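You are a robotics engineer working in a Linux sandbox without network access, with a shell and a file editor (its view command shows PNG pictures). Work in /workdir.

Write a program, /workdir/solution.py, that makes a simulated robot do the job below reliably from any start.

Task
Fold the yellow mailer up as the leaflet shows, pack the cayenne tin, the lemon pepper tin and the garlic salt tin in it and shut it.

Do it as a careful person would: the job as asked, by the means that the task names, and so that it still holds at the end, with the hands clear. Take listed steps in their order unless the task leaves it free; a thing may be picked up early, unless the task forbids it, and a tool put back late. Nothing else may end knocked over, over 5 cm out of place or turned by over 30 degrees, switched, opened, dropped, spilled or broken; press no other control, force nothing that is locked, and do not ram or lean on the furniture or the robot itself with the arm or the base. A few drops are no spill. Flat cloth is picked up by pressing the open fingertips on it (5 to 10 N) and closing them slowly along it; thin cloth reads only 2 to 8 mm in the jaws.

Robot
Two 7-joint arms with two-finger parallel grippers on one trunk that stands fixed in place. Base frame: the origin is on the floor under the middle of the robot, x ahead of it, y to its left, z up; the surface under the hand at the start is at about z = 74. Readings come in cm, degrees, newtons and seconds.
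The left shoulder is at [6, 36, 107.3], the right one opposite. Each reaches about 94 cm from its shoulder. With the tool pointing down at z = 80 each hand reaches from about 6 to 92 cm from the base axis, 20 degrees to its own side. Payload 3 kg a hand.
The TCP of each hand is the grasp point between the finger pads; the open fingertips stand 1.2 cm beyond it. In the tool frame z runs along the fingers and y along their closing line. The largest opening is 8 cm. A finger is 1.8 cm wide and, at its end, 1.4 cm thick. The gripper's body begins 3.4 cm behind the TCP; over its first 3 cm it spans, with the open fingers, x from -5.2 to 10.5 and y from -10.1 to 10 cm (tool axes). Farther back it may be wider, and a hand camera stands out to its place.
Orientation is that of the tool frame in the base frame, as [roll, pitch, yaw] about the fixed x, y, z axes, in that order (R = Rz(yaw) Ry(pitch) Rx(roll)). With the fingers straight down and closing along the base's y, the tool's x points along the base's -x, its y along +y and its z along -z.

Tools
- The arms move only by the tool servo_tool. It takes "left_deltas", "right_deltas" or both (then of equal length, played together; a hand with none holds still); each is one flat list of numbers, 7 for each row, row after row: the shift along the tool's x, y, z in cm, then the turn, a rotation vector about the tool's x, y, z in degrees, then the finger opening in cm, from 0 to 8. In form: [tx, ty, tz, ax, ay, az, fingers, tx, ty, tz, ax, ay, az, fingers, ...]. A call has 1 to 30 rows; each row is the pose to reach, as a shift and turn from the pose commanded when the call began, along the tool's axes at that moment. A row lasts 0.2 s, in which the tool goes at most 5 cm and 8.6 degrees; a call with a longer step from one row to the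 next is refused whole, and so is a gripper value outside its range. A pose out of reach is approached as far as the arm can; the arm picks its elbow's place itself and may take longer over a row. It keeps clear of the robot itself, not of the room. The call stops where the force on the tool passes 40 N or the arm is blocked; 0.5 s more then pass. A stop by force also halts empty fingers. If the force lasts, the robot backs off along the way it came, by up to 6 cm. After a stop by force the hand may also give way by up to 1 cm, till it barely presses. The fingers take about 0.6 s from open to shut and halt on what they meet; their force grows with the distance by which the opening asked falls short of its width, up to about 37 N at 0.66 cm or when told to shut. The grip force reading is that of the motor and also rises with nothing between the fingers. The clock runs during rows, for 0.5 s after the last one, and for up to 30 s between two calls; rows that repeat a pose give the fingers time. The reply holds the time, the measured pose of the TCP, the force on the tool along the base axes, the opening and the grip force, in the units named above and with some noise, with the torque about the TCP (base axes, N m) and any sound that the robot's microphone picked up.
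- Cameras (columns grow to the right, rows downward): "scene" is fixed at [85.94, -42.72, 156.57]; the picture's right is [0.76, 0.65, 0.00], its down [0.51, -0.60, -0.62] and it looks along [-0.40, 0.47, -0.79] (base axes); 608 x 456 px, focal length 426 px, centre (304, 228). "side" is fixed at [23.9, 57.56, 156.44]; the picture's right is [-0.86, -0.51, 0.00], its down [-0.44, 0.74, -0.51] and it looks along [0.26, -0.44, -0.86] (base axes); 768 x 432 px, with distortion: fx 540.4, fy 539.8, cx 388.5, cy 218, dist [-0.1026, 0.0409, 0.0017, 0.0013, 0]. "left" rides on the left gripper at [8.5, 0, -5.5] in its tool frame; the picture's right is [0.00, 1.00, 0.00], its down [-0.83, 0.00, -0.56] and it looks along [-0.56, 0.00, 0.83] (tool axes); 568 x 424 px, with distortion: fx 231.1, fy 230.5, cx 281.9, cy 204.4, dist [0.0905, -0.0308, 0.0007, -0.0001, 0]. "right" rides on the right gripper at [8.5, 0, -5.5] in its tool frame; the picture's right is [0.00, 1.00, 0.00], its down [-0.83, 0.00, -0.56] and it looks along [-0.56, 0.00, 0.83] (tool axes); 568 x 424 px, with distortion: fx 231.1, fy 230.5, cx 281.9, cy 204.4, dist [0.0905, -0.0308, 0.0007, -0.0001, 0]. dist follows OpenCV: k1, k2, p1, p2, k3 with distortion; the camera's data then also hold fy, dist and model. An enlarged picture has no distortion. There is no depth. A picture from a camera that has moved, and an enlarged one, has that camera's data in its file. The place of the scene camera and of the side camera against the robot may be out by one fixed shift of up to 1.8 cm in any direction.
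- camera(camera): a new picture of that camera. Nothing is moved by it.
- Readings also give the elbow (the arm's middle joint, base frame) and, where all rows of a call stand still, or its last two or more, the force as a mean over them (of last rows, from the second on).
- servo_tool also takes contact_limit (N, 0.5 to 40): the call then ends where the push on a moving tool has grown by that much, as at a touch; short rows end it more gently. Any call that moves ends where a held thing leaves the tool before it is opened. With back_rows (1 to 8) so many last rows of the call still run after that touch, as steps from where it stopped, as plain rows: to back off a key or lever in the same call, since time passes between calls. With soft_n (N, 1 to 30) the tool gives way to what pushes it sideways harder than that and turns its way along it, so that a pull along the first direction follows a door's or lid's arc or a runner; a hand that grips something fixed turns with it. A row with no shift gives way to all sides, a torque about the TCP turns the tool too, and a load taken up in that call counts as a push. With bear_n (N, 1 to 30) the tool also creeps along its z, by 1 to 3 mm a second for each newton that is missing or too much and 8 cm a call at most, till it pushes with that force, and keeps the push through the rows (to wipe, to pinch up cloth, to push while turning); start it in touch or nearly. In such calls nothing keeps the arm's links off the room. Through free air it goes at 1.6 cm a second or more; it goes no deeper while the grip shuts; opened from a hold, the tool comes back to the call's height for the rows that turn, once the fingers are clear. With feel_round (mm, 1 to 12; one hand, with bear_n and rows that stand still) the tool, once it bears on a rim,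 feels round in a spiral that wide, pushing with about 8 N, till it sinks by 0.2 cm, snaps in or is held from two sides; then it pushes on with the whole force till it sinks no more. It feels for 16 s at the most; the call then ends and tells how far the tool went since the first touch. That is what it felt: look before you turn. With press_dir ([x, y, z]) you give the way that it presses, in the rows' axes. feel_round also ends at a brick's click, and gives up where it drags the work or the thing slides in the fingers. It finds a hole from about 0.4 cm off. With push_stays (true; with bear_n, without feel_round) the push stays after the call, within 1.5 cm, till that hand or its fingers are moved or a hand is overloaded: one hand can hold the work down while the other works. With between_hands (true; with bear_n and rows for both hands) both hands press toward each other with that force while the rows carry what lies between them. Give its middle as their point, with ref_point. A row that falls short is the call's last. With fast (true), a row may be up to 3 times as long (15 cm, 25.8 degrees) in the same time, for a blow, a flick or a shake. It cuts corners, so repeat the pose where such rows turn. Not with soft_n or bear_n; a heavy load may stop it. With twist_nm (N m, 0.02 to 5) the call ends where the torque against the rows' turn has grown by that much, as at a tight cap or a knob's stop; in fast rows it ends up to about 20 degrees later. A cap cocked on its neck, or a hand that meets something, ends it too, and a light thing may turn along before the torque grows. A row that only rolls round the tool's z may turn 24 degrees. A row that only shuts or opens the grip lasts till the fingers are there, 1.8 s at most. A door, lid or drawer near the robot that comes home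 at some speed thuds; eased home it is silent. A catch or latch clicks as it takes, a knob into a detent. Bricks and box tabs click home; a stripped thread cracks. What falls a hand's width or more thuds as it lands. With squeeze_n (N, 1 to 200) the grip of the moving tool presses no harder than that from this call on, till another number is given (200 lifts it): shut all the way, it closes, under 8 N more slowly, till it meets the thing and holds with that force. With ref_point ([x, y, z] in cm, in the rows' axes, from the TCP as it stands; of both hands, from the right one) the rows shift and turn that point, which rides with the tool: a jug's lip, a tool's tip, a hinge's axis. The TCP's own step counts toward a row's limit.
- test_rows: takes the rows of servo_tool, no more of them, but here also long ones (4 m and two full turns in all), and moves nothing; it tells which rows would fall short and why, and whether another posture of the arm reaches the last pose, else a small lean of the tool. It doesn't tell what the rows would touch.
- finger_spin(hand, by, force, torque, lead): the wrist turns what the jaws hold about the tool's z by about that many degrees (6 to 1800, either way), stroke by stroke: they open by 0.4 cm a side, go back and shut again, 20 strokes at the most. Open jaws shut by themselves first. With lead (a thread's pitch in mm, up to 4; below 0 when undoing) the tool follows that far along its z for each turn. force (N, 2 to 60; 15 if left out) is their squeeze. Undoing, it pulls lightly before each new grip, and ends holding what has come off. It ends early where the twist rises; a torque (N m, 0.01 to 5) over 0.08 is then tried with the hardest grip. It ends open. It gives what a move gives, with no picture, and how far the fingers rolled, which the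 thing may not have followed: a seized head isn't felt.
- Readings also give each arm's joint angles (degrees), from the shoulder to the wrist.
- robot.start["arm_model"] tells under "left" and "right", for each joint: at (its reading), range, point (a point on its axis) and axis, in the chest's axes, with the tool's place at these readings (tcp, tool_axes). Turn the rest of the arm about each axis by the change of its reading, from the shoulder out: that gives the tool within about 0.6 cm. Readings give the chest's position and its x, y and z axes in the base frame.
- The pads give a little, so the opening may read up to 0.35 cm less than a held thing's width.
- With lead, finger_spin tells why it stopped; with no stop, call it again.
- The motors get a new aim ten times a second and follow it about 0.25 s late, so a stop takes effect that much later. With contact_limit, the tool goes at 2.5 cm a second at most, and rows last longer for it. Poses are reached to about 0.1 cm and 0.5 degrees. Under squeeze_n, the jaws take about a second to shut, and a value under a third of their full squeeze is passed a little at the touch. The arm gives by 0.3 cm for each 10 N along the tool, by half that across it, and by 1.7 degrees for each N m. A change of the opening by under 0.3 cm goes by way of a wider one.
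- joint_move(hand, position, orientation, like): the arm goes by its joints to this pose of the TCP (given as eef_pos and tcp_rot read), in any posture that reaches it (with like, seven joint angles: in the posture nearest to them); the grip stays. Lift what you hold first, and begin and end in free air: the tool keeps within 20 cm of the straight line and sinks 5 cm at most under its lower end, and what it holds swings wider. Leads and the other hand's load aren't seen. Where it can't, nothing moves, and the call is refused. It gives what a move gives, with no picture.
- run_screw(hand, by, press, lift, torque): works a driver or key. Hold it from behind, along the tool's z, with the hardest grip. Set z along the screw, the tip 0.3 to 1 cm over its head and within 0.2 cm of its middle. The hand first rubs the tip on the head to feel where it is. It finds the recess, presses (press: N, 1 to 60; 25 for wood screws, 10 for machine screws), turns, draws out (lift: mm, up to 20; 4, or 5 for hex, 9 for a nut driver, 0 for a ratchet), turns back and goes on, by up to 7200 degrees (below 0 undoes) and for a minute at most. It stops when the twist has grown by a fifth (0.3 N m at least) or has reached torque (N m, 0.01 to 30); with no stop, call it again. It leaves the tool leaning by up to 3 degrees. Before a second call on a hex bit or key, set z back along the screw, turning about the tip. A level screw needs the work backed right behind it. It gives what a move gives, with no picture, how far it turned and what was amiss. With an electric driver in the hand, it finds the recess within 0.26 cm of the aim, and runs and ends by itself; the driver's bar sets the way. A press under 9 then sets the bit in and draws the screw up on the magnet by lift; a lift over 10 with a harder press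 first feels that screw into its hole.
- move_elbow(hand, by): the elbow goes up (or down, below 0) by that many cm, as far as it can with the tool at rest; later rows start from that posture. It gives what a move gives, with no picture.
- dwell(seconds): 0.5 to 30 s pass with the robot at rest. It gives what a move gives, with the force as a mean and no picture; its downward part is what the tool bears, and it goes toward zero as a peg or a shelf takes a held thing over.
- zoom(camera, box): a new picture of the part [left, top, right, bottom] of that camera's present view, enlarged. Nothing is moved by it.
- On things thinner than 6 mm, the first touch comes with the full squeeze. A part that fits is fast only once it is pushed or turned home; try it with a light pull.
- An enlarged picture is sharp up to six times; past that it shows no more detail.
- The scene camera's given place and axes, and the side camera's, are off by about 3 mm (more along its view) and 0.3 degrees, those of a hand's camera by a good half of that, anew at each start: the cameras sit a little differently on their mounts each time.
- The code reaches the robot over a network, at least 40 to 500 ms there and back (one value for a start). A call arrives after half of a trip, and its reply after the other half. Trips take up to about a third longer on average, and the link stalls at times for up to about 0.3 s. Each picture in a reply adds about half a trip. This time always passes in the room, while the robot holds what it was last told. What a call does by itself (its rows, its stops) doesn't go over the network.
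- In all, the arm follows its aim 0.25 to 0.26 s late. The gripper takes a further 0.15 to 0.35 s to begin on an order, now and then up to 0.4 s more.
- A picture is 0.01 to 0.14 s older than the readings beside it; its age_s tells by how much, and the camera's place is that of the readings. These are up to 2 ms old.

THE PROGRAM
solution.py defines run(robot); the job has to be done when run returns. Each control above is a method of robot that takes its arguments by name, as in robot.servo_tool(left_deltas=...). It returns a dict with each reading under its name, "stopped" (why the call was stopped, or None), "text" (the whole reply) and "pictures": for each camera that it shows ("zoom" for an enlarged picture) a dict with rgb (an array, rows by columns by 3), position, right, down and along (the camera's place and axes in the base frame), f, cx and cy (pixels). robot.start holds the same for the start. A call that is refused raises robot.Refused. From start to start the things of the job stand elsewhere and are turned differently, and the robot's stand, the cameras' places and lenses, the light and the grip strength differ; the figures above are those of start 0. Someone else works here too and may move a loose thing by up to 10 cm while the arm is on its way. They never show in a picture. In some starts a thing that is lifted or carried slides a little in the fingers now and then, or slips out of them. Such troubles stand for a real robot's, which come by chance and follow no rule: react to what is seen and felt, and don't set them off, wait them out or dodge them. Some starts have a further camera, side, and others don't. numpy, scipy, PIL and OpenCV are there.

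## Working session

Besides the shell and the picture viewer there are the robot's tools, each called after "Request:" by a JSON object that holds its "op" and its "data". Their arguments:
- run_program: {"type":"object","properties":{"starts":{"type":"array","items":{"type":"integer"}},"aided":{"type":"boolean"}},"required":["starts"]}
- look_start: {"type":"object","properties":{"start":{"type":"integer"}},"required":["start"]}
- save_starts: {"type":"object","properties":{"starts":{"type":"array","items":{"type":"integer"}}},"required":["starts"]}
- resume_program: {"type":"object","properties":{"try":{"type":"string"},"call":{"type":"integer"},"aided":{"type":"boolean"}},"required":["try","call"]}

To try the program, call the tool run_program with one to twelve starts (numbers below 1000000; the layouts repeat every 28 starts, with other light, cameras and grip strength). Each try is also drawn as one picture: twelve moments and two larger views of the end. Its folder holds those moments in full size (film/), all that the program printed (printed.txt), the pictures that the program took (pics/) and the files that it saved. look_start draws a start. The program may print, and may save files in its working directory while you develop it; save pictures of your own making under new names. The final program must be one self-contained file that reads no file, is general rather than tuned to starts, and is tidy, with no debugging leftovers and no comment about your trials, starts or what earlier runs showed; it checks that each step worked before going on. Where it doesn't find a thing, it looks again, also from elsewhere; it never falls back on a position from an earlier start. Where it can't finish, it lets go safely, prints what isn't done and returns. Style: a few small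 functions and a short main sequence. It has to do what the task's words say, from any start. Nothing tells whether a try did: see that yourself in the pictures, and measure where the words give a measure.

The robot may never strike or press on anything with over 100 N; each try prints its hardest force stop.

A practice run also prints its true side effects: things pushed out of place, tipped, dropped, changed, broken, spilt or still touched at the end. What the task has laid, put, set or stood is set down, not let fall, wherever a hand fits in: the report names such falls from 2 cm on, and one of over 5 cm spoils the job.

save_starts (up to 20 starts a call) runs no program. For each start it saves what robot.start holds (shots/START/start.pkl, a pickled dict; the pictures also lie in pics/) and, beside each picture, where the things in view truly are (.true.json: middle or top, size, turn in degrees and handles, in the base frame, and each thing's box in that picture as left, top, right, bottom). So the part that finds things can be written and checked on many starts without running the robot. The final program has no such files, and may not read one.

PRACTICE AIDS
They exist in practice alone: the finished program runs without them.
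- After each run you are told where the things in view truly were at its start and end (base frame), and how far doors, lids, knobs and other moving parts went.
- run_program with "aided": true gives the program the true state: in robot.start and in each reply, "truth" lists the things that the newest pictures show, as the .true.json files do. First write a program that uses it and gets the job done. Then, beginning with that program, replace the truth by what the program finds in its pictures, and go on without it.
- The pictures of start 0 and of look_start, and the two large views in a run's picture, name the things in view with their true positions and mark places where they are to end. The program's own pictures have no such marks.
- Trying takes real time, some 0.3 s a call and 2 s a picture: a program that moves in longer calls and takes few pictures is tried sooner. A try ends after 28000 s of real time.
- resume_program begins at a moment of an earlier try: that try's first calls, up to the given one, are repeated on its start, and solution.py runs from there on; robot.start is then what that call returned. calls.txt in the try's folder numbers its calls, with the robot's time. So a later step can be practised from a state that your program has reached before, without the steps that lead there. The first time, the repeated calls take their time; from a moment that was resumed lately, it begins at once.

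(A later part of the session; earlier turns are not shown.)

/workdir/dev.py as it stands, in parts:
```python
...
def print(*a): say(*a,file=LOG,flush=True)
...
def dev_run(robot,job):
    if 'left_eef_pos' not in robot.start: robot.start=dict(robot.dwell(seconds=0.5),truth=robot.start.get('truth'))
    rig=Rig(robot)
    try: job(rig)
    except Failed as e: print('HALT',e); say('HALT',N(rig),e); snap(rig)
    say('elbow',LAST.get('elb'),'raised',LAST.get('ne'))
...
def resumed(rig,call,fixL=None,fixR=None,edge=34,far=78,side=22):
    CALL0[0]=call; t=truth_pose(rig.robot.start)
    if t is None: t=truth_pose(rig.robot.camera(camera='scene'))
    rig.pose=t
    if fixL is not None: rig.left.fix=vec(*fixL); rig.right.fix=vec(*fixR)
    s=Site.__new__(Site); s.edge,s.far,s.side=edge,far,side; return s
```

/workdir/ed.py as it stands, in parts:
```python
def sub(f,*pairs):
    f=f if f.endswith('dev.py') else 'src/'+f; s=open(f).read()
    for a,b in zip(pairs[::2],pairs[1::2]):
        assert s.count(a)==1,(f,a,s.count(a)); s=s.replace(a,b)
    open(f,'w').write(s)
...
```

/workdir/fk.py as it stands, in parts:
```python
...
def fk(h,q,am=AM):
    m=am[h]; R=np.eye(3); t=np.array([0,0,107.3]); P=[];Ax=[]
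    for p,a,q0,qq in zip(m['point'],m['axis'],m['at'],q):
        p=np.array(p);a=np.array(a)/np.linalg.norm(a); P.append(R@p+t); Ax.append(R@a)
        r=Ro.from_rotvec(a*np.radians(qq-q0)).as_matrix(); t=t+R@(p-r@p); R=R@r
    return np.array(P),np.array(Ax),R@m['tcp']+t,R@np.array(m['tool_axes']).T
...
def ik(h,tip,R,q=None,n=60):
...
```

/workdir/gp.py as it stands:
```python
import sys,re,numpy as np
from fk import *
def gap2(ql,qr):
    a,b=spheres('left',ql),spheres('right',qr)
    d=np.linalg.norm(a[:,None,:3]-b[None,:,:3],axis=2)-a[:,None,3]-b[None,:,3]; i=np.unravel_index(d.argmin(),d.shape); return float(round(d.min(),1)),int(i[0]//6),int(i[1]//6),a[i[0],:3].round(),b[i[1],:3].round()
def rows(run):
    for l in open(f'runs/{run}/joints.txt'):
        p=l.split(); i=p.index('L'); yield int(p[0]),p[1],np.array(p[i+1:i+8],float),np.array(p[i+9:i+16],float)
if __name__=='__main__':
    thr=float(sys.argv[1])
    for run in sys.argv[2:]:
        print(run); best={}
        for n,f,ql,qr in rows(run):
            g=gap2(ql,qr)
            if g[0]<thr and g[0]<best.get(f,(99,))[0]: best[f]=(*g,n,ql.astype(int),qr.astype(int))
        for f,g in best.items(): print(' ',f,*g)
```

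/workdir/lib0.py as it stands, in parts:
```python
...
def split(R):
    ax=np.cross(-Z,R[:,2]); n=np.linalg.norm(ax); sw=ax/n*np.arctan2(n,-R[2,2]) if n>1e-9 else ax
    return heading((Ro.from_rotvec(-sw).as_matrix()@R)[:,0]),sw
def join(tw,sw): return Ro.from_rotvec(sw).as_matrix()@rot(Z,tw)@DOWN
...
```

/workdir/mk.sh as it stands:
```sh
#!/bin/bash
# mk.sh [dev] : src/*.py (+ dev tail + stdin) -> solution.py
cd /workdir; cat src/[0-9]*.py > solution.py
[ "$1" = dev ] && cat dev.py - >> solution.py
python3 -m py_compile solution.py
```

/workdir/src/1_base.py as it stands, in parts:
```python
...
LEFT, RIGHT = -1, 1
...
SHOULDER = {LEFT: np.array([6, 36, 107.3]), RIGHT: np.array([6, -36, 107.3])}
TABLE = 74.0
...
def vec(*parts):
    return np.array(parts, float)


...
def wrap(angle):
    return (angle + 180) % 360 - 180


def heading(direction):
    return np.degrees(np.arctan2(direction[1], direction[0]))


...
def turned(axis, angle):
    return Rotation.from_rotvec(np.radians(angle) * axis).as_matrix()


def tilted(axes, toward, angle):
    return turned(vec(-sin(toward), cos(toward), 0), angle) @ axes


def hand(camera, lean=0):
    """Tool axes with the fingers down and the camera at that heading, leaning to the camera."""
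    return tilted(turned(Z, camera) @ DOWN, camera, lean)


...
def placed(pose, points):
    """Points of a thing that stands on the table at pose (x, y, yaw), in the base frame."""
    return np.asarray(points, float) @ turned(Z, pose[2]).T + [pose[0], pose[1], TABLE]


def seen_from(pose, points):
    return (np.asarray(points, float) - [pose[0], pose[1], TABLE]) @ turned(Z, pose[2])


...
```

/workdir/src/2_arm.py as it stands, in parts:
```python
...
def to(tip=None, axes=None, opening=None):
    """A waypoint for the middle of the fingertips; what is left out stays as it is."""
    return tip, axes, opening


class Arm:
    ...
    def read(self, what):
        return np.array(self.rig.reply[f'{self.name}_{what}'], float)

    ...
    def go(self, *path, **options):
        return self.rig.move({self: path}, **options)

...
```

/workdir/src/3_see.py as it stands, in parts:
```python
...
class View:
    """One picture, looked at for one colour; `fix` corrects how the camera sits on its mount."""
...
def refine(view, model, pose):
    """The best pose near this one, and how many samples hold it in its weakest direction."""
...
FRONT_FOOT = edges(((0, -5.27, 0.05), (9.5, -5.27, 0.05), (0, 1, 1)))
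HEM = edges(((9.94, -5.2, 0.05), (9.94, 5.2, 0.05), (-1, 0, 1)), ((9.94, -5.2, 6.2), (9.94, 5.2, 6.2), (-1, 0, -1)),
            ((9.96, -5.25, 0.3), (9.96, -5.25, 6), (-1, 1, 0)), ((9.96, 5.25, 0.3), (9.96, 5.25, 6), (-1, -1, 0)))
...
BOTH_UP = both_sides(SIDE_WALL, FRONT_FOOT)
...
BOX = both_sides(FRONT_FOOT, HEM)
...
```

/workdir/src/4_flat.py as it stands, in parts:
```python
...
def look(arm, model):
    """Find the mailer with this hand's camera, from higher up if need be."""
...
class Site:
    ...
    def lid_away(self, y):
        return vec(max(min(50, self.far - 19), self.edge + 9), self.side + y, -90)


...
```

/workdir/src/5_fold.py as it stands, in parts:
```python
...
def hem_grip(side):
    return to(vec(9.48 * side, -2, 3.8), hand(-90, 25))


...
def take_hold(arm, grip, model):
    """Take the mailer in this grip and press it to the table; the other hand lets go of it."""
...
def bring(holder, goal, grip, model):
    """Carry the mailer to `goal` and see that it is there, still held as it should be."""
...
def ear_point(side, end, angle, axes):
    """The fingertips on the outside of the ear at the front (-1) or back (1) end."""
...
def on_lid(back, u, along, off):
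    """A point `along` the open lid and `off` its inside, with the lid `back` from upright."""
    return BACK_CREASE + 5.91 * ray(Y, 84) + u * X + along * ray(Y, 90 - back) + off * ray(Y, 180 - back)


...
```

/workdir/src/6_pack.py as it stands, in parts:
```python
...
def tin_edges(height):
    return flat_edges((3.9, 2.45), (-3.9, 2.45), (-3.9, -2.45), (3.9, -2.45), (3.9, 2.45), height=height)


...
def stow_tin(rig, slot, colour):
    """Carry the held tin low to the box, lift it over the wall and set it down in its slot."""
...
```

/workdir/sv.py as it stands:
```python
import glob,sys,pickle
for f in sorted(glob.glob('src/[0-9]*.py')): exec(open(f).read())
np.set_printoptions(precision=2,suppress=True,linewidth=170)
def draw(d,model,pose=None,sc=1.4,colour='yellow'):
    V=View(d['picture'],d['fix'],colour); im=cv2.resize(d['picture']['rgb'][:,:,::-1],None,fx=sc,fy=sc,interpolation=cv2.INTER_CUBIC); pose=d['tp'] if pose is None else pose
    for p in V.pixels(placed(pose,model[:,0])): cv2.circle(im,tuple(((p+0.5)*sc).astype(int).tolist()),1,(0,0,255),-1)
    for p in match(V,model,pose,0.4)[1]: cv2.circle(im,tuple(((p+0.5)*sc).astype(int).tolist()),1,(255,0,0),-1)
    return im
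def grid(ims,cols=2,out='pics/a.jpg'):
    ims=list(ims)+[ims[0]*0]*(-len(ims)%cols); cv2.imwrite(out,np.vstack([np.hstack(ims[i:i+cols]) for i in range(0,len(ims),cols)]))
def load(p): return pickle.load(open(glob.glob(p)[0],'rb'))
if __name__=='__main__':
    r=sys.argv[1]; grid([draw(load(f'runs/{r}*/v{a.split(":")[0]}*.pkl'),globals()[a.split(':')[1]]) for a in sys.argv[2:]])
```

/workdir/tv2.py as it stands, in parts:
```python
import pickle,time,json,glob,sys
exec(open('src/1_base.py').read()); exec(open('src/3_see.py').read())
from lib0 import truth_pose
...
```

```bash
cd /workdir; cat ed.py; python3 - <<'E'
from ed import *
sub('3_see.py',"((9.94, -5.2, 6.2), (9.94, 5.2, 6.2), (-1, 0, -1))","((9.85, -5.2, 6.02), (9.85, 5.2, 6.02), (-1, 0, -1))")
E
python3 tv3.py | grep -E "mean|top"
cat > rs.py <<'E'
import sys,glob,pickle,numpy as np
def fixes(run):
    o={}
    for f in sorted(glob.glob(f'/workdir/runs/{run}/v*.pkl')):
        d=pickle.load(open(f,'rb')); w=f.split('/')[-1][5:-4]
        if w=='pin_blank': o['L']=np.round(d['fix'],3).tolist()
        if w=='fold_front_wall': o['R']=np.round(d['fix'],3).tolist()
    s=open(f'/workdir/runs/{run}/log.txt').readline().split()
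    return o['L'],o['R'],float(s[2]),float(s[4]),float(s[6])
print(', '.join(map(str,fixes(sys.argv[1]))))
E
python3 rs.py 093_start41; python3 rs.py 093_start40; sed -n '155,160p' runs/093_start41/calls.txt | cut -c1-100; sed -n '134,138p' runs/093_start40/calls.txt | cut -c1-100
```

```text
def sub(f,*pairs):
    f=f if f.endswith('dev.py') else 'src/'+f; s=open(f).read()
    for a,b in zip(pairs[::2],pairs[1::2]):
        assert s.count(a)==1,(f,a,s.count(a)); s=s.replace(a,b)
    open(f,'w').write(s)
def cut(f,start,end,new):
    f='src/'+f; s=open(f).read(); a=s.index(start); b=s.index(end,a) if end else len(s); open(f,'w').write(s[:a]+new+s[b:])
('pin_blank', 'BLANK') 28 mean [-0.04  0.06 -0.09 12.33] sd [0.06 0.07 0.12 1.18] max [0.13 0.22 0.29] minfirm 11.0
('fold_front_wall', 'BACK_UP') 26 mean [-0.03 -0.07  0.03 24.94] sd [0.04 0.06 0.24 2.97] max [0.12 0.23 0.52] minfirm 20.0
('bring', 'BOTH_UP') 13 mean [ 0.1   0.02  0.02 24.39] sd [0.05 0.06 0.17 0.96] max [0.18 0.12 0.35] minfirm 23.0
('bring', 'ONE_HEM') 11 mean [ 0.01  0.05  0.02 29.55] sd [0.06 0.05 0.14 0.86] max [0.09 0.13 0.34] minfirm 28.0
('bring', 'BOX') 9 mean [ 0.09  0.03 -0.17 21.11] sd [0.07 0.05 0.24 1.02] max [0.19 0.09 0.47] minfirm 19.0
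('watch_box', 'BOX') 94 mean [ 0.05  0.03 -0.14 17.12] sd [0.08 0.05 0.18 1.72] max [0.19 0.12 0.52] minfirm 13.0
[0.041, -0.009, 0.377, 0.048, -0.136, 0.18], [-0.016, -0.329, -0.141, 0.227, -0.061, 0.104], 34.0, 77.0, 22.0
[-0.008, -0.185, 0.591, 0.106, -0.075, -0.021], [-0.227, 0.028, -0.018, -0.158, 0.084, 0.108], 38.0, 83.4, 22.0
155 362.5 s servo_tool
156 364.5 s servo_tool
157 366.8 s servo_tool
158 368.7 s servo_tool
159 370.5 s servo_tool
160 372.1 s servo_tool
134 256.9 s servo_tool
135 258.7 s servo_tool
136 258.8 s camera
137 261.1 s servo_tool
138 265.5 s servo_tool
```

```bash
cd /workdir; ./mk.sh dev <<'E'
def wing(arm, back, limit):
    def at(u, along, off, back=back):
        return to(on_lid(back, u * arm.side, along, off), hand(-90 + 70 * arm.side, 40), 0)
    arm.go(at(19, 5, 2), at(17.5, 4.2, -2), at(14.2, 4.2, -2))
    arm.go(at(13.5, 4.2, 1), at(12.3, 4.3, 3.5), at(10, 4.5, 5), at(7.5, 4.5, 4.4), at(6, 4.5, 2.2),
           at(5.5, 4.5, 1.3), step=0.8)
    for pushed in (45, 53, 60, 66, 72):
        arm.go(at(5.5, 4.5, 1.3, pushed), step=0.4)
        if np.linalg.norm(arm.force) > 10 or pushed>=limit:
            break
    arm.go(at(6, 4.5, 2.6, pushed - 6), at(7.5, 4.5, 4.4, 50), at(12, 5, 5, 45), at(17, 6, 5), step=1.2)
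def ear(arm,most):
    side=arm.side; end=-1
    axes = hand(-90 + 45 * side, 20)
    start = ear_point(side, end, 0, axes) + end * 0.9 * Y
    beside = start + 4 * side * X
    arm.go(to(beside + 8 * Z * (end < 0), axes, 0), to(beside), to(start))
    for a in np.array_split(np.linspace(0, most, 16),8):
        arm.go(*[to(ear_point(side, end, angle, axes)) for angle in a], step=1)
    arm.go(*[to(ear_point(side, end, angle, axes)) for angle in range(most, 60, -20)], to((17 * side, 0, 3.2)), step=1)
def job(rig):
    VERB.update(['wing','ear','raise_side'])
    if rig.reply['time']>350:
        site=resumed(rig,157,[0.041, -0.009, 0.377, 0.048, -0.136, 0.18], [-0.016, -0.329, -0.141, 0.227, -0.061, 0.104], 34.0, 77.0, 22.0)
        rig.left.push=9
        for lim in (45,53,60,66,72): wing(rig.right,37,lim); print('--',lim)
        take_hold(rig.right, hem_grip(RIGHT), BOX)
        bring(rig.right, site.lid_away(0), hem_grip(RIGHT), BOX)
        for lim in (45,53,60,66,72): wing(rig.left,42,lim); print('--',lim)
    else:
        site=resumed(rig,136,[-0.008, -0.185, 0.591, 0.106, -0.075, -0.021], [-0.227, 0.028, -0.018, -0.158, 0.084, 0.108], 38.0, 83.4, 22.0)
        rig.right.push=8; look(rig.left,BOTH_UP)
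        ear(rig.left,132); print('--'); ear(rig.left,146)
def run(robot): dev_run(robot,job)
E
```

```text
(no output)
```

Request:
{"op": "resume_program", "data": {"try": "093_start41", "call": 157, "aided": true}}

```text
start 41: the program ran to its end; ended at 307 s after 7 calls; force stops 10, the hardest at 53 N; side effects: none; picture: runs/094_start41/film.png
truly, at the start (base frame, cm): yellow mailer middle [61.4, 17.6, 74.1], turned 72.0 degrees; cayenne tin middle [48.3, -11.9, 75.6], turned -169.0 degrees; yellow mailer inside top [61.0, 17.7, 74.3], turned 72.0 degrees; lemon pepper tin middle [49.6, -20.3, 75.6], turned -174.0 degrees; garlic salt tin middle [50.8, -28.7, 75.6], turned -168.0 degrees; yellow mailer back wall middle [53.7, 20.1, 74.1], turned to -0.0 degrees (shut 90.0, open 0.0); small teal board middle [49.6, -20.3, 74.4], turned -172.0 degrees; yellow mailer left back ear middle [50.2, 8.9, 74.1], turned to 0.0 degrees (shut 90.0, open 0.0); yellow mailer front wall middle [69.1, 15.1, 74.1], turned to 0.0 degrees (shut 90.0, open 0.0); yellow mailer left outer wall middle [57.4, 5.4, 74.1], turned to -0.0 degrees (shut 90.0, open 0.0); yellow mailer lid middle [46.1, 22.5, 74.1], turned to -0.0 degrees (shut 90.0, open 0.0); yellow mailer right back ear middle [57.4, 31.2, 74.1], turned to 0.0 degrees (shut 90.0, open 0.0); yellow mailer right outer wall middle [65.3, 29.8, 74.1], turned to -0.0 degrees (shut 90.0, open 0.0); yellow mailer left wall top middle [56.4, 2.3, 74.1], turned to -0.0 degrees (shut 90.0, open 0.0); yellow mailer left front ear middle [65.3, 4.0, 74.1], turned to -0.0 degrees (shut 90.0, open 0.0); yellow mailer left lid wing middle [42.8, 12.2, 74.1], turned to 0.0 degrees (shut 90.0,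 open 0.0)
truly, at the end (base frame, cm): yellow mailer middle [60.1, 12.1, 77.7], turned 11.0 degrees; cayenne tin middle [48.3, -11.9, 75.6], turned -169.0 degrees; yellow mailer inside top [60.1, 12.5, 77.5], turned 11.0 degrees; lemon pepper tin middle [49.6, -20.3, 75.6], turned -174.0 degrees; garlic salt tin middle [50.8, -28.7, 75.6], turned -168.0 degrees; yellow mailer left back ear middle [47.4, 16.4, 74.5], turned to -1.2 degrees (shut 90.0, open 0.0); yellow mailer left lid wing middle [46.8, 24.5, 74.6], turned to 0.1 degrees (shut 90.0, open 0.0); yellow mailer left outer wall middle [47.6, 9.8, 77.7], turned to 0.9 degrees (shut 90.0, open 0.0); yellow mailer left wall top middle [44.3, 9.3, 77.8], turned to -0.0 degrees (shut 90.0, open 0.0); yellow mailer back wall middle [58.9, 18.7, 74.6], turned to 49.8 degrees (shut 90.0, open 0.0); yellow mailer lid middle [57.5, 26.5, 74.6], turned to -10.0 degrees (shut 90.0, open 0.0); yellow mailer left inner wall middle [41.2, 8.7, 77.8], turned to -0.0 degrees (shut 90.0, open 0.0); yellow mailer left front ear middle [49.7, 4.3, 83.1], turned to -0.4 degrees (shut 90.0, open 0.0); yellow mailer front wall middle [61.2, 6.4, 83.2], turned to 0.7 degrees (shut 90.0, open 0.0); yellow mailer tuck flap middle [56.1, 34.0, 74.3], turned to 1.0 degrees (shut 90.0, open 0.0); yellow mailer right lid wing middle [68.1, 28.5, 74.6], turned to 0.2 degrees (shut 90.0, open 0.0)
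truly, parts that move: yellow mailer back wall turns from 90 (shut) to 0 (open) degrees: -0 at the start, -0 to 144.2 on the way, 49.8 at the end; yellow mailer left back ear turns from 90 (shut) to 0 (open) degrees: 0 at the start, -21.8 to 0.3 on the way, -1.2 at the end; yellow mailer front wall turns from 90 (shut) to 0 (open) degrees: 0 at the start, 0 to 1.3 on the way, 0.7 at the end; yellow mailer left outer wall turns from 90 (shut) to 0 (open) degrees: -0 at the start, -0.4 to 3.6 on the way, 0.9 at the end; yellow mailer lid turns from 90 (shut) to 0 (open) degrees: -0 at the start, -54.7 to 31 on the way, -10 at the end; yellow mailer right back ear turns from 90 (shut) to 0 (open) degrees: 0 at the start, -21.8 to 0.1 on the way, -4.4 at the end; yellow mailer right outer wall turns from 90 (shut) to 0 (open) degrees: -0 at the start, -0 to 0.9 on the way, 0.4 at the end; yellow mailer left wall top turns from 90 (shut) to 0 (open) degrees: -0 at the start, -0 to 0.2 on the way, -0 at the end
HALT 141 the mailer is not to be seen
elbow (-10.3, 'dev_run') raised None
```

Request:
{"op": "resume_program", "data": {"try": "093_start40", "call": 136, "aided": true}}

```text
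start 40: the program ran to its end; ended at 254 s after 4 calls; force stops 10, the hardest at 68 N; side effects: none; picture: runs/095_start40/film.png
truly, at the start (base frame, cm): yellow mailer middle [50.3, 18.9, 74.1], turned -89.0 degrees; cayenne tin middle [80.7, -22.1, 75.6], turned 90.0 degrees; yellow mailer inside top [50.7, 18.9, 74.3], turned -89.0 degrees; lemon pepper tin middle [72.2, -21.7, 75.6], turned 85.0 degrees; garlic salt tin middle [63.7, -21.2, 75.6], turned 91.0 degrees; yellow mailer front wall middle [42.3, 18.7, 74.1], turned to 0.0 degrees (shut 90.0, open 0.0); yellow mailer left outer wall middle [50.1, 31.7, 74.1], turned to -0.0 degrees (shut 90.0, open 0.0); yellow mailer left front ear middle [42.2, 30.5, 74.1], turned to -0.0 degrees (shut 90.0, open 0.0); yellow mailer back wall middle [58.5, 19.0, 74.1], turned to -0.0 degrees (shut 90.0, open 0.0); yellow mailer left wall top middle [50.1, 35.0, 74.1], turned to -0.0 degrees (shut 90.0, open 0.0); yellow mailer left back ear middle [58.1, 30.8, 74.1], turned to 0.0 degrees (shut 90.0, open 0.0); yellow mailer right front ear middle [42.6, 7.0, 74.1], turned to -0.0 degrees (shut 90.0, open 0.0); yellow mailer right outer wall middle [50.6, 6.1, 74.1], turned to -0.0 degrees (shut 90.0, open 0.0); yellow mailer left inner wall middle [50.0, 38.2, 74.1], turned to -0.0 degrees (shut 90.0, open 0.0); yellow mailer right back ear middle [58.5, 7.3, 74.1], turned to 0.0 degrees (shut 90.0, open 0.0); yellow mailer lid middle [66.4, 19.2, 74.1], turned to -0.0 degrees (shut 90.0, open 0.0)
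truly, at the end (base frame, cm): yellow mailer middle [50.4, 19.4, 74.2], turned -63.0 degrees; cayenne tin middle [80.7, -22.1, 75.6], turned 90.0 degrees; yellow mailer inside top [50.8, 19.6, 74.3], turned -63.0 degrees; lemon pepper tin middle [72.2, -21.7, 75.6], turned 85.0 degrees; garlic salt tin middle [63.7, -21.2, 75.6], turned 91.0 degrees; yellow mailer left front ear middle [38.0, 26.3, 74.2], turned to -0.1 degrees (shut 90.0, open 0.0); yellow mailer back wall middle [57.7, 23.1, 74.1], turned to 0.1 degrees (shut 90.0, open 0.0); yellow mailer right outer wall middle [56.2, 8.0, 74.2], turned to 0.0 degrees (shut 90.0, open 0.0); yellow mailer left wall top middle [43.2, 33.8, 74.2], turned to -0.0 degrees (shut 90.0, open 0.0); yellow mailer right back ear middle [62.8, 12.5, 74.2], turned to 0.2 degrees (shut 90.0, open 0.0); yellow mailer left inner wall middle [41.7, 36.6, 74.2], turned to 0.1 degrees (shut 90.0, open 0.0); yellow mailer left outer wall middle [44.7, 30.9, 74.2], turned to 0.4 degrees (shut 90.0, open 0.0); yellow mailer front wall middle [43.2, 15.8, 74.2], turned to -0.2 degrees (shut 90.0, open 0.0); yellow mailer right wall top middle [57.7, 5.1, 74.2], turned to -0.0 degrees (shut 90.0, open 0.0); yellow mailer right front ear middle [48.7, 5.4, 74.2], turned to 0.5 degrees (shut 90.0, open 0.0); yellow mailer lid middle [64.8, 26.7, 74.2], turned to -0.0 degrees (shut 90.0, open 0.0)
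truly, parts that move: yellow mailer front wall turns from 90 (shut) to 0 (open) degrees: 0 at the start, -0.5 to 0.3 on the way, -0.2 at the end; yellow mailer left outer wall turns from 90 (shut) to 0 (open) degrees: -0 at the start, -0.1 to 0.5 on the way, 0.4 at the end; yellow mailer left front ear turns from 90 (shut) to 0 (open) degrees: -0 at the start, -9.4 to -0 on the way, -0.1 at the end; yellow mailer back wall turns from 90 (shut) to 0 (open) degrees: -0 at the start, -0.3 to 0.2 on the way, 0.1 at the end; yellow mailer left wall top turns from 90 (shut) to 0 (open) degrees: -0 at the start, -0.1 to -0 on the way, -0 at the end; yellow mailer left back ear turns from 90 (shut) to 0 (open) degrees: 0 at the start, 0 to 0.2 on the way, 0 at the end; yellow mailer right front ear turns from 90 (shut) to 0 (open) degrees: -0 at the start, -0 to 0.6 on the way, 0.5 at the end; yellow mailer right outer wall turns from 90 (shut) to 0 (open) degrees: -0 at the start, -0 to 0.1 on the way, 0 at the end
HALT 138 a move was stopped: out of reach
elbow (-12.12, 'ear') raised None
```

```bash
cd /workdir; for r in $(ls runs | tail -2); do echo == $r; cut -c1-170 runs/$r/log.txt; done
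```

```text
== 094_start41
HALT the mailer is not to be seen
== 095_start40
[137] dev_run lookl moved 0.07 err [-0.03 -0.05 -0.07] 
[138] ear:1303 L[-15.92  -7.72   3.03] M[ 50.4  19.4 -63. ]  left hand out of reach, approached as far as the arm can: row 11 (row 11: the arm would meet the other arm; s
HALT a move was stopped: out of reach
```

```bash
cd /workdir; cat > c.py <<'E'
from gp import *
import glob
for f in sorted(glob.glob('src/[0-9]*.py')): exec(open(f).read())
pose=vec(50,22,-90)
for run in ('093_start36','093_start53','093_start41'):
    rr=[r for r in rows(run) if r[1] in('swing_lid','tuck_in')][:14]
    for lean in (0,6,9,12):
        o=[]
        for n,f,ql,qr in rr:
            P,Ax,t,R=fk('left',ql); tip=t+1.2*R[:,2]
            R2=turned(vec(-1,0,0),lean)@R
            q,e=ik('left',tip,R2,ql); o.append(gap2(q,qr)[0])
        print(run,lean,o)
E
python3 c.py
```

```text
093_start36 0 [7.5, -0.8, 4.4, 4.1, -1.2, -1.3, -1.7, -1.1, -1.3, -1.1, -1.4, -0.7, 0.2, 1.8]
093_start36 6 [9.4, 1.3, 5.7, 5.2, -0.0, -0.1, -0.5, 0.0, -0.3, -0.1, -0.5, -0.2, 0.2, 1.1]
093_start36 9 [10.3, 2.4, 6.3, 5.8, 0.7, 0.6, 0.1, 0.6, 0.3, 0.4, 0.0, 0.1, 0.2, 0.8]
093_start36 12 [11.2, 3.5, 7.0, 6.4, 1.4, 1.2, 0.8, 1.3, 1.0, 1.0, 0.6, 0.5, 0.4, 0.7]
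093_start53 0 [8.2, -0.1, 5.4, 4.4, -1.0, -0.6, -0.7, -0.8, -1.2, -0.9, -0.9, -0.9, -0.5, 0.3]
093_start53 6 [10.1, 2.0, 6.6, 5.5, 0.2, 0.3, 0.2, -0.1, -0.6, -0.2, -0.5, -0.5, -0.5, -0.1]
093_start53 9 [10.9, 3.0, 7.1, 6.0, 0.9, 0.9, 0.7, 0.3, -0.2, 0.2, -0.2, -0.3, -0.4, -0.4]
093_start53 12 [11.4, 4.1, 7.4, 6.6, 1.6, 1.5, 1.3, 0.8, 0.3, 0.7, 0.2, 0.1, -0.2, -0.5]
093_start41 0 [4.4, -1.0, 4.1, 3.5, -1.3, -0.6, -0.1, -0.1, 0.7, 1.8, 2.5, 3.1, 2.4, 3.0]
093_start41 6 [6.4, 1.0, 5.3, 4.6, -0.3, 0.0, 0.6, 0.6, 0.8, 1.4, 1.9, 2.7, 3.3, 3.7]
093_start41 9 [7.4, 2.0, 5.9, 5.2, 0.3, 0.4, 1.0, 0.9, 0.8, 1.2, 1.6, 2.2, 2.9, 3.4]
093_start41 12 [8.4, 3.1, 6.6, 5.8, 0.9, 0.9, 1.4, 1.4, 1.0, 1.0, 1.3, 1.9, 2.6, 3.2]
```

```bash
cd /workdir; cat > c.py <<'E'
from gp import *
import glob
for f in sorted(glob.glob('src/[0-9]*.py')): exec(open(f).read())
np.set_printoptions(precision=1,suppress=True,linewidth=170)
pose=vec(50,22,-90)
rr=[r for run in ('093_start36','093_start53') for r in [r for r in rows(run) if r[1] in('swing_lid','tuck_in')][1:20:2]]
def leaned(ql,lean):
    P,Ax,t,R=fk('left',ql); return ik('left',t+1.2*R[:,2],turned(vec(-1,0,0),lean)@R,ql)[0]
L0=[r[2] for r in rr]; L9=[leaned(q,9) for q in L0]
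qr=rr[0][3]
for lean,cam in ((34,0),(38,0),(42,0)):
  tip=placed(pose,(9.96,-0.3,6.2)); R=turned(Z,-90)@hand(cam,lean)
  for d3 in (30,0,-20,-40,-60):
    q0=qr.copy(); q0[0]-=d3*0.9; q0[2]+=d3; q0[4]+=d3*0.3
    q,e=ik('right',tip,R,q0,200); P=fk('right',q)[0]
    print(lean,q.round(),round(e,1),'elbow',P[3],'gap',min(gap2(l,q)[:3] for l in L0),min(gap2(l,q)[:3] for l in L9))
E
python3 c.py; grep -h -E "hold_down|tuck_in" runs/08[3-9]*/joints.txt 2>/dev/null | awk 'NR%12==1' | head
```

```text
34 [ 17.  40.  32. 116.  46.   8. -96.] 0.0 elbow [ 29.2 -24.2 127. ] gap (-1.1, 3, 3) (-0.6, 3, 3)
34 [  25.   38.   24.  115.   58.   12. -103.] 0.0 elbow [ 27.5 -22.3 127.7] gap (-1.8, 3, 3) (-0.9, 3, 3)
34 [  33.   36.   16.  114.   66.   16. -108.] 0.0 elbow [ 25.9 -20.5 128.1] gap (-2.2, 3, 3) (-1.1, 3, 3)
34 [  43.   35.    5.  113.   73.   21. -111.] 0.0 elbow [ 23.9 -18.5 128.3] gap (-2.5, 3, 3) (-1.2, 3, 3)
34 [  53.   36.   -6.  112.   79.   26. -113.] 0.0 elbow [ 21.8 -16.6 128.2] gap (-2.8, 3, 3) (-1.3, 3, 3)
38 [  11.   43.   39.  116.   52.    6. -105.] 0.0 elbow [ 30.8 -26.  126.1] gap (-0.3, 3, 3) (0.6, 3, 3)
38 [  18.   40.   31.  115.   64.   10. -113.] 0.0 elbow [ 29.  -23.8 127. ] gap (-1.3, 3, 3) (0.3, 3, 3)
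38 [  27.   37.   22.  113.   72.   15. -117.] 0.0 elbow [ 27.2 -21.9 127.7] gap (-1.8, 3, 3) (0.2, 3, 3)
38 [  37.   36.   10.  113.   79.   21. -119.] 0.0 elbow [ 25.  -19.6 128.2] gap (-2.0, 3, 3) (0.1, 3, 3)
38 [  48.   35.   -2.  112.   85.   26. -121.] 0.0 elbow [ 22.8 -17.5 128.3] gap (-2.1, 3, 3) (0.0, 3, 3)
42 [   5.   47.   45.  116.   58.    4. -114.] 0.0 elbow [ 32.3 -27.9 124.8] gap (0.1, 3, 3) (1.8, 3, 3)
42 [  12.   42.   37.  114.   70.    9. -122.] 0.0 elbow [ 30.5 -25.6 126.2] gap (-0.6, 3, 3) (1.6, 3, 3)
42 [  21.   39.   27.  113.   78.   15. -126.] 0.0 elbow [ 28.5 -23.3 127.2] gap (-0.7, 3, 3) (1.5, 3, 3)
42 [  33.   36.   15.  113.   85.   21. -127.] 0.0 elbow [ 26.1 -20.7 128. ] gap (-0.8, 3, 3) (1.5, 3, 3)
42 [  44.   35.    1.  113.   91.   27. -128.] 0.0 elbow [ 23.8 -18.4 128.3] gap (-0.8, 3, 3) (1.5, 3, 3)
```

```bash
cd /workdir; cat >> c.py <<'E'
print()
for l in L0[:10]: P=fk('left',l)[0]; print(l,P[3],P[5],gap2(l,qr))
def swivel(h,q,ang):
    q=q.copy(); P,Ax,t,R=fk(h,q); tip=t+1.2*R[:,2]
    for i in range(int(abs(ang)/2)):
        P,Ax,t,_=fk(h,q); J=np.vstack([np.cross(Ax,t-P).T,20*Ax.T]); n=np.linalg.svd(J)[2][-1]
        ax=P[5]-P[1]; ax/=np.linalg.norm(ax); tang=np.cross(ax,P[3]-P[1]); dE=sum(n[k]*np.cross(Ax[k],P[3]-P[k]) for k in range(3)); w=dE@tang/(tang@tang)
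        q=ik(h,tip,R,q+n*2*np.sign(ang)/w)[0]
    return q
for a in (-40,-20,20,40):
    S=[swivel('left',l,a) for l in L0[:10]]; print(a,fk('left',S[3])[0][3],[gap2(s,qr)[0] for s in S])
E
python3 c.py | tail -15
```

```text
[ 79.  25. -65. 135.  32.  54. -11.] [ 16.5  21.2 134.5] [ 46.5  23.4 109.3] (-0.8, 3, 3, array([ 48.,  15., 109.]), array([ 44.,   8., 104.]))
[ 46.  29. -33. 113.  23.  88. -90.] [ 24.1  23.8 131.6] [ 56.3  20.6 109.4] (4.1, 3, 3, array([ 56.,  12., 110.]), array([ 44.,   8., 104.]))
[  2.  13.  16. 134.   4.  54. -74.] [ 20.7  33.2 136.3] [ 47.   23.1 108.9] (-1.2, 3, 3, array([ 45.,  15., 110.]), array([ 44.,   8., 104.]))
[  2.  12.  16. 135.   4.  52. -74.] [ 20.2  33.2 136.6] [ 46.5  23.2 109.1] (-1.1, 3, 3, array([ 44.,  15., 110.]), array([ 44.,   8., 104.]))
[  2.  11.  16. 137.   3.  49. -74.] [ 19.7  33.2 136.8] [ 45.5  23.5 108.9] (-1.1, 3, 3, array([ 43.,  15., 110.]), array([ 44.,   8., 104.]))
[  3.   9.  16. 141.   2.  41. -72.] [ 18.6  33.1 137.3] [ 43.3  23.3 108.3] (-1.2, 3, 3, array([ 41.,  15., 109.]), array([ 44.,   8., 104.]))
[  4.   8.  14. 147.  -4.  26. -68.] [ 18.2  33.2 137.5] [ 40.5  24.8 106.3] (0.7, 3, 3, array([ 37.,  17., 106.]), array([ 44.,   8., 104.]))
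[  6.  10.  13. 148.  -9.  20. -63.] [ 19.1  32.8 137. ] [ 39.7  24.4 104.6] (1.3, 3, 3, array([ 36.,  17., 104.]), array([ 44.,   8., 104.]))
[  7.  11.  11. 149. -12.  16. -60.] [ 19.7  32.7 136.8] [ 39.3  25.2 103.6] (2.4, 3, 3, array([ 35.,  18., 103.]), array([ 44.,   8., 104.]))
[  6.  12.  12. 148. -11.  17. -62.] [ 20.2  32.8 136.5] [ 39.8  25.  103.4] (1.8, 3, 3, array([ 36.,  18., 103.]), array([ 44.,   8., 104.]))
-40 [ 25.3  51.2 128.8] [3.6, 5.2, 4.3, 4.6, 4.9, 4.4, 4.3, 2.7, 2.9, 3.0]
-20 [ 23.2  43.  134.2] [0.5, 4.3, 1.7, 2.0, 2.2, 2.8, 4.3, 2.7, 2.9, 3.0]
20 [ 17.   23.5 135.4] [-0.7, 2.6, -3.0, -3.0, -3.5, -4.4, -4.7, -5.2, -5.0, -5.4]
40 [ 14.   14.9 130.9] [-2.3, -1.4, -3.1, -3.2, -3.9, -5.3, -6.9, -8.4, -8.6, -8.9]
```

```bash
cd /workdir; cat > c.py <<'E'
from gp import *
import glob
for f in sorted(glob.glob('src/[0-9]*.py')): exec(open(f).read())
np.set_printoptions(precision=0,suppress=True,linewidth=170)
pose=vec(50,22,-90)
rr=[r for r in rows('093_start36') if r[1] in('swing_lid','tuck_in')][:22]; qr=rr[0][3]
T=[(t+1.2*R[:,2],R) for t,R in (fk('left',r[2])[2:] for r in rr)]
def follow(q,T):
    out=[]
    for tip,R in T:
        t0,R0=fk('left',q)[2:]; t0=t0+1.2*R0[:,2]; rv=Rotation.from_matrix(R@R0.T).as_rotvec()
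        for s in np.linspace(0,1,12)[1:]: q=ik('left',t0+s*(tip-t0),Rotation.from_rotvec(s*rv).as_matrix()@R0,q)[0]
        out.append(q)
    return out
for q,r in list(zip(follow(rr[0][2],T),rr))[::3]: print(q,r[2])
tip=placed(pose,(-8,8,27)); to_=heading(tip-SHOULDER[LEFT])
for like in ([to_,-15,0,145,0,55,to_],[-30,20,40,110,-15,45,10],[-50,25,60,110,-25,50,10],[-70,35,80,110,-35,60,10]):
    q,e=ik('left',tip,hand(180),np.array(like,float),200); Q=follow(q,T)
    print(like,q,fk('left',q)[0][3],'gaps',[gap2(x,qr)[0] for x in Q[:14]],'elb y',max(fk('left',x)[0][3][1] for x in Q).round(),'j6',min(x[5] for x in Q).round())
E
python3 c.py
```

```text
[ 54.  44. -52. 103.  38.  69. -14.] [ 54.  44. -52. 103.  38.  69. -14.]
[ 50.  30. -37. 113.  25.  89. -92.] [ 46.  29. -33. 113.  23.  88. -90.]
[ 61.  16. -42. 134.  21.  55. -87.] [  2.  12.  16. 135.   4.  52. -74.]
[ 62.  15. -43. 136.  20.  51. -86.] [  2.  11.  16. 137.   3.  49. -74.]
[ 65.  11. -44. 143.  18.  35. -83.] [  4.   8.  15. 144.   0.  33. -70.]
[ 65.  13. -41. 147.  21.  21. -85.] [  6.  10.  13. 148.  -9.  20. -63.]
[ 62.  15. -37. 148.  26.  19. -89.] [  6.  12.  12. 149. -11.  17. -62.]
[ 62.  15. -37. 149.  27.  20. -88.] [  6.  12.  13. 150.  -9.  18. -62.]
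[np.float64(-6.581944655178011), -15, 0, 145, 0, 55, np.float64(-6.581944655178011)] [ -1.  -1.   8. 127.   0.  54.   6.] [ 14.  35. 139.] gaps [9.5, 1.6, 5.4, 4.5, -0.9, -0.9, -0.7, -0.7, -1.0, -0.8, -1.0, -0.8, -0.1, 1.3] elb y 36.0 j6 16.0
[-30, 20, 40, 110, -15, 45, 10] [-38.  -1.  44. 127.   1.  54.   6.] [ 14.  35. 139.] gaps [9.5, 3.1, 6.5, 5.6, 2.3, 2.3, 2.5, 2.5, 2.4, 2.6, 2.2, 2.8, 3.6, 4.3] elb y 45.0 j6 23.0
[-50, 25, 60, 110, -25, 50, 10] [-68.  -3.  74. 127.   4.  54.   4.] [ 14.  33. 139.] gaps [9.5, 4.3, 6.5, 5.6, 4.9, 4.9, 5.2, 5.2, 5.1, 5.4, 4.8, 4.4, 4.1, 4.3] elb y 53.0 j6 40.0
[-70, 35, 80, 110, -35, 60, 10] [-83.  24.  94. 126. -28.  59.  27.] [ 16.  47. 136.] gaps [9.5, 4.3, 6.5, 5.6, 5.0, 5.0, 5.3, 5.3, 5.2, 5.4, 4.8, 4.4, 4.1, 4.3] elb y 56.0 j6 49.0
```

```bash
cd /workdir; cat > c.py <<'E'
from gp import *
import glob
for f in sorted(glob.glob('src/[0-9]*.py')): exec(open(f).read())
np.set_printoptions(precision=0,suppress=True,linewidth=170)
pose0=vec(50,22,-90)
rr=[r for r in rows('093_start36') if r[1] in('swing_lid','tuck_in')][:22]; rr=[rr[i] for i in (1,4,6,8,10,12,15)]; qr=rr[0][3]
T=[(seen_from(pose0,t+1.2*R[:,2]),turned(Z,90)@R) for t,R in (fk('left',r[2])[2:] for r in rr)]
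def up(h,tip,R,q,sw=0):
    q,e=ik(h,tip,R,q,200)
    for i in range(25):
        P,Ax,t,_=fk(h,q); ax=P[5]-P[1]; ax/=np.linalg.norm(ax); n0=np.cross(Z,ax); n0/=np.linalg.norm(n0); E=P[3]-P[1]
        ang=np.degrees(np.arctan2(E@n0,E@np.cross(ax,n0)))-sw
        if abs(ang)<1.5: break
        J=np.vstack([np.cross(Ax,t-P).T,20*Ax.T]); n=np.linalg.svd(J)[2][-1]; dE=sum(n[k]*np.cross(Ax[k],P[3]-P[k]) for k in range(3)); rad=np.linalg.norm(E-ax*(E@ax))
        q,e=ik(h,tip,R,q-n*np.clip(ang/(dE@n0/rad),-15,15))
    return q,e
def ev(pose,ll=0,rl=34,du=0,sl=0,sr=0):
    M=turned(Z,pose[2]); r,e=up('right',placed(pose,(9.96,-0.3,6.2)),M@hand(0,rl),qr,sr)
    return [gap2(up('left',placed(pose,t+du*X),M@tilted(R,180,ll),rr[2][2],sl)[0],r)[0] for t,R in T],round(e,1)
print('base',ev(pose0))
for k in (dict(ll=10),dict(ll=10,du=-1.5),dict(ll=10,rl=40),dict(ll=10,rl=40,du=-1.5),dict(ll=10,rl=40,du=-1.5,sl=-15,sr=10),dict(ll=15,rl=40,du=-1.5)): print(k,ev(pose0,**k))
for p in ((50,22,-75),(50,22,-105),(50,14,-90),(50,30,-90),(45,22,-90),(55,22,-90)): print(p,ev(vec(*p)),ev(vec(*p),ll=10,rl=40,du=-1.5))
E
python3 c.py
```

```text
base ([0.1, -3.0, -2.7, -3.0, -2.9, -1.4, 0.8], np.float64(0.0))
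{'ll': 10} ([2.3, -0.9, -0.7, -1.1, -1.2, -1.4, -2.4], np.float64(0.0))
{'ll': 10, 'du': -1.5} ([3.5, 0.2, 0.3, 0.0, -0.2, -0.4, -1.7], np.float64(0.0))
{'ll': 10, 'rl': 40} ([3.9, 0.6, 0.8, 0.6, 0.5, 1.2, 0.6], np.float64(0.0))
{'ll': 10, 'rl': 40, 'du': -1.5} ([5.1, 1.7, 1.9, 1.7, 1.5, 2.1, 1.3], np.float64(0.0))
{'ll': 10, 'rl': 40, 'du': -1.5, 'sl': -15, 'sr': 10} ([3.5, -0.1, 0.1, -0.2, -0.4, -0.5, -2.1], np.float64(0.0))
{'ll': 15, 'rl': 40, 'du': -1.5} ([6.3, 2.8, 3.0, 2.8, 2.5, 2.5, 0.7], np.float64(0.0))
(50, 22, -75) ([1.9, -1.5, -1.2, -1.3, -1.2, 1.2, 1.3], np.float64(0.0)) ([6.7, 3.2, 3.5, 3.4, 3.2, 4.4, 4.6], np.float64(0.0))
(50, 22, -105) ([-1.5, -4.3, -4.1, -4.5, -4.4, -4.0, -2.3], np.float64(0.0)) ([7.7, 8.1, 8.4, 8.3, 8.0, 8.4, 7.4], np.float64(0.0))
(50, 14, -90) ([0.8, -2.5, -2.1, -2.1, -1.9, 0.9, 0.6], np.float64(0.0)) ([6.0, 2.6, 2.9, 2.9, 2.8, 4.3, 5.0], np.float64(0.0))
(50, 30, -90) ([0.9, -1.8, -1.8, -2.3, -2.4, -2.8, -1.9], np.float64(0.0)) ([5.1, 1.7, 1.8, 1.5, 1.2, 0.7, -1.1], np.float64(0.0))
(45, 22, -90) ([-0.2, -3.3, -3.0, -3.1, -2.8, -0.7, 0.9], np.float64(0.0)) ([4.8, 1.5, 1.9, 1.8, 1.6, 2.3, 2.1], np.float64(0.0))
(55, 22, -90) ([0.6, -2.6, -2.2, -2.6, -2.6, -1.8, -0.2], np.float64(0.0)) ([5.5, 1.9, 2.1, 1.9, 1.6, 1.8, 1.2], np.float64(0.0))
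```

```bash
cd /workdir; sed -i '/^print(.base/,$d' c.py; cat >> c.py <<'E'
for rl in (40,44):
  for ll in (0,5,9):
    for du in (-2.5,-4): print(rl,ll,du,ev(pose0,ll=ll,rl=rl,du=du)[0])
E
python3 c.py
```

```text
40 0 -2.5 [3.8, 0.4, 0.7, 0.7, 0.6, 2.7, 4.9]
40 0 -4 [5.0, 1.5, 1.8, 1.8, 1.6, 3.5, 5.5]
40 5 -2.5 [4.8, 1.4, 1.6, 1.5, 1.4, 2.6, 3.6]
40 5 -4 [5.9, 2.5, 2.7, 2.6, 2.4, 3.5, 4.2]
40 9 -2.5 [5.6, 2.2, 2.4, 2.3, 2.0, 2.7, 2.5]
40 9 -4 [6.8, 3.4, 3.6, 3.4, 3.1, 3.6, 3.2]
44 0 -2.5 [5.6, 2.2, 2.5, 2.6, 2.5, 4.8, 7.0]
44 0 -4 [6.7, 3.2, 3.6, 3.6, 3.4, 5.6, 7.6]
44 5 -2.5 [6.5, 3.1, 3.3, 3.3, 3.2, 4.7, 5.7]
44 5 -4 [7.6, 4.2, 4.4, 4.4, 4.2, 5.5, 6.3]
44 9 -2.5 [7.3, 3.8, 4.1, 4.0, 3.8, 4.7, 4.6]
44 9 -4 [8.5, 5.0, 5.2, 5.1, 4.8, 5.6, 5.3]
```

```bash
cd /workdir; cat > c.py <<'E'
exec(open('sv.py').read().split("if __name__")[0])
ims=[]
for f in sorted(glob.glob('runs/0[89]*/v*stow_tin.pkl')):
    d=load(f); nm={'red':'cayenne','green':'lemon pepper','blue':'garlic salt'}[d['colour']]+' tin'; t=[x for x in d['truth'] if x['name']==nm]
    if not t: continue
    t=t[0]; tip,ax=d['tip']; V=View(d['picture'],d['fix'],d['colour'],d['hidden'])
    guess=vec(*tip[:2],heading(ax[:,0])); h=tip[2]-TABLE+0.9
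    p,fm=refine(V,tin_edges(h),guess)
    print(f[5:],(vec(*t['centre'])-tip)@ax,t['tilt'],'seen',(placed(p,(0,0,h-0.8))-tip)@ax,round(wrap(p[2]-guess[2]),1),round(fm,1))
    if len(ims)<2 or len(ims)<3 and d['colour']=='blue': ims.append(draw(d,tin_edges(h),guess,1,d['colour']))
grid(ims,3)
E
python3 c.py
```

```text
093_start28/v231_stow_tin.pkl [ 0.03 -0.03 -0.11] 0 seen [ 0.47 -0.02 -0.1 ] 0.7 4.7
093_start28/v255_stow_tin.pkl [-0.02 -0.01 -0.14] 1 seen [ 0.33 -0.05 -0.1 ] 0.8 4.7
093_start28/v279_stow_tin.pkl [ 0.07 -0.05 -0.14] 0 seen [ 0.49 -0.01 -0.1 ] 0.4 4.7
093_start36/v214_stow_tin.pkl [ 0.    0.01 -0.17] 0 seen [ 0.43 -0.09 -0.1 ] -0.3 5.8
093_start36/v236_stow_tin.pkl [ 0.11 -0.02 -0.09] 0 seen [ 0.52 -0.11 -0.1 ] -0.3 7.3
093_start36/v258_stow_tin.pkl [ 0.1  -0.02 -0.02] 0 seen [ 0.57  0.07 -0.1 ] 0.5 5.7
093_start41/v229_stow_tin.pkl [-0.03 -0.05 -0.19] 0 seen [ 0.39 -0.03 -0.1 ] 0.8 4.8
093_start41/v251_stow_tin.pkl [-0.06  0.01 -0.23] 0 seen [ 0.34  0.04 -0.1 ] 0.6 4.8
093_start41/v274_stow_tin.pkl [ 0.06 -0.03 -0.03] 0 seen [ 0.68  0.09 -0.1 ] 0.1 4.6
093_start50/v225_stow_tin.pkl [-0.03 -0.01 -0.18] 0 seen [ 0.28  0.03 -0.1 ] 0.3 5.5
093_start50/v250_stow_tin.pkl [ 0.12  0.04 -0.11] 0 seen [ 0.5   0.06 -0.1 ] 0.4 5.5
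093_start50/v275_stow_tin.pkl [-0.02 -0.04 -0.17] 0 seen [ 0.37  0.07 -0.1 ] 0.3 5.5
093_start53/v211_stow_tin.pkl [ 0.17  0.   -0.26] 0 seen [ 0.49 -0.07 -0.1 ] 0.2 4.9
093_start53/v234_stow_tin.pkl [ 0.11  0.03 -0.17] 0 seen [ 0.4  -0.08 -0.1 ] -0.0 5.3
093_start53/v257_stow_tin.pkl [-0.   0.  -0.2] 0 seen [ 0.36 -0.09 -0.1 ] 0.1 4.5
```

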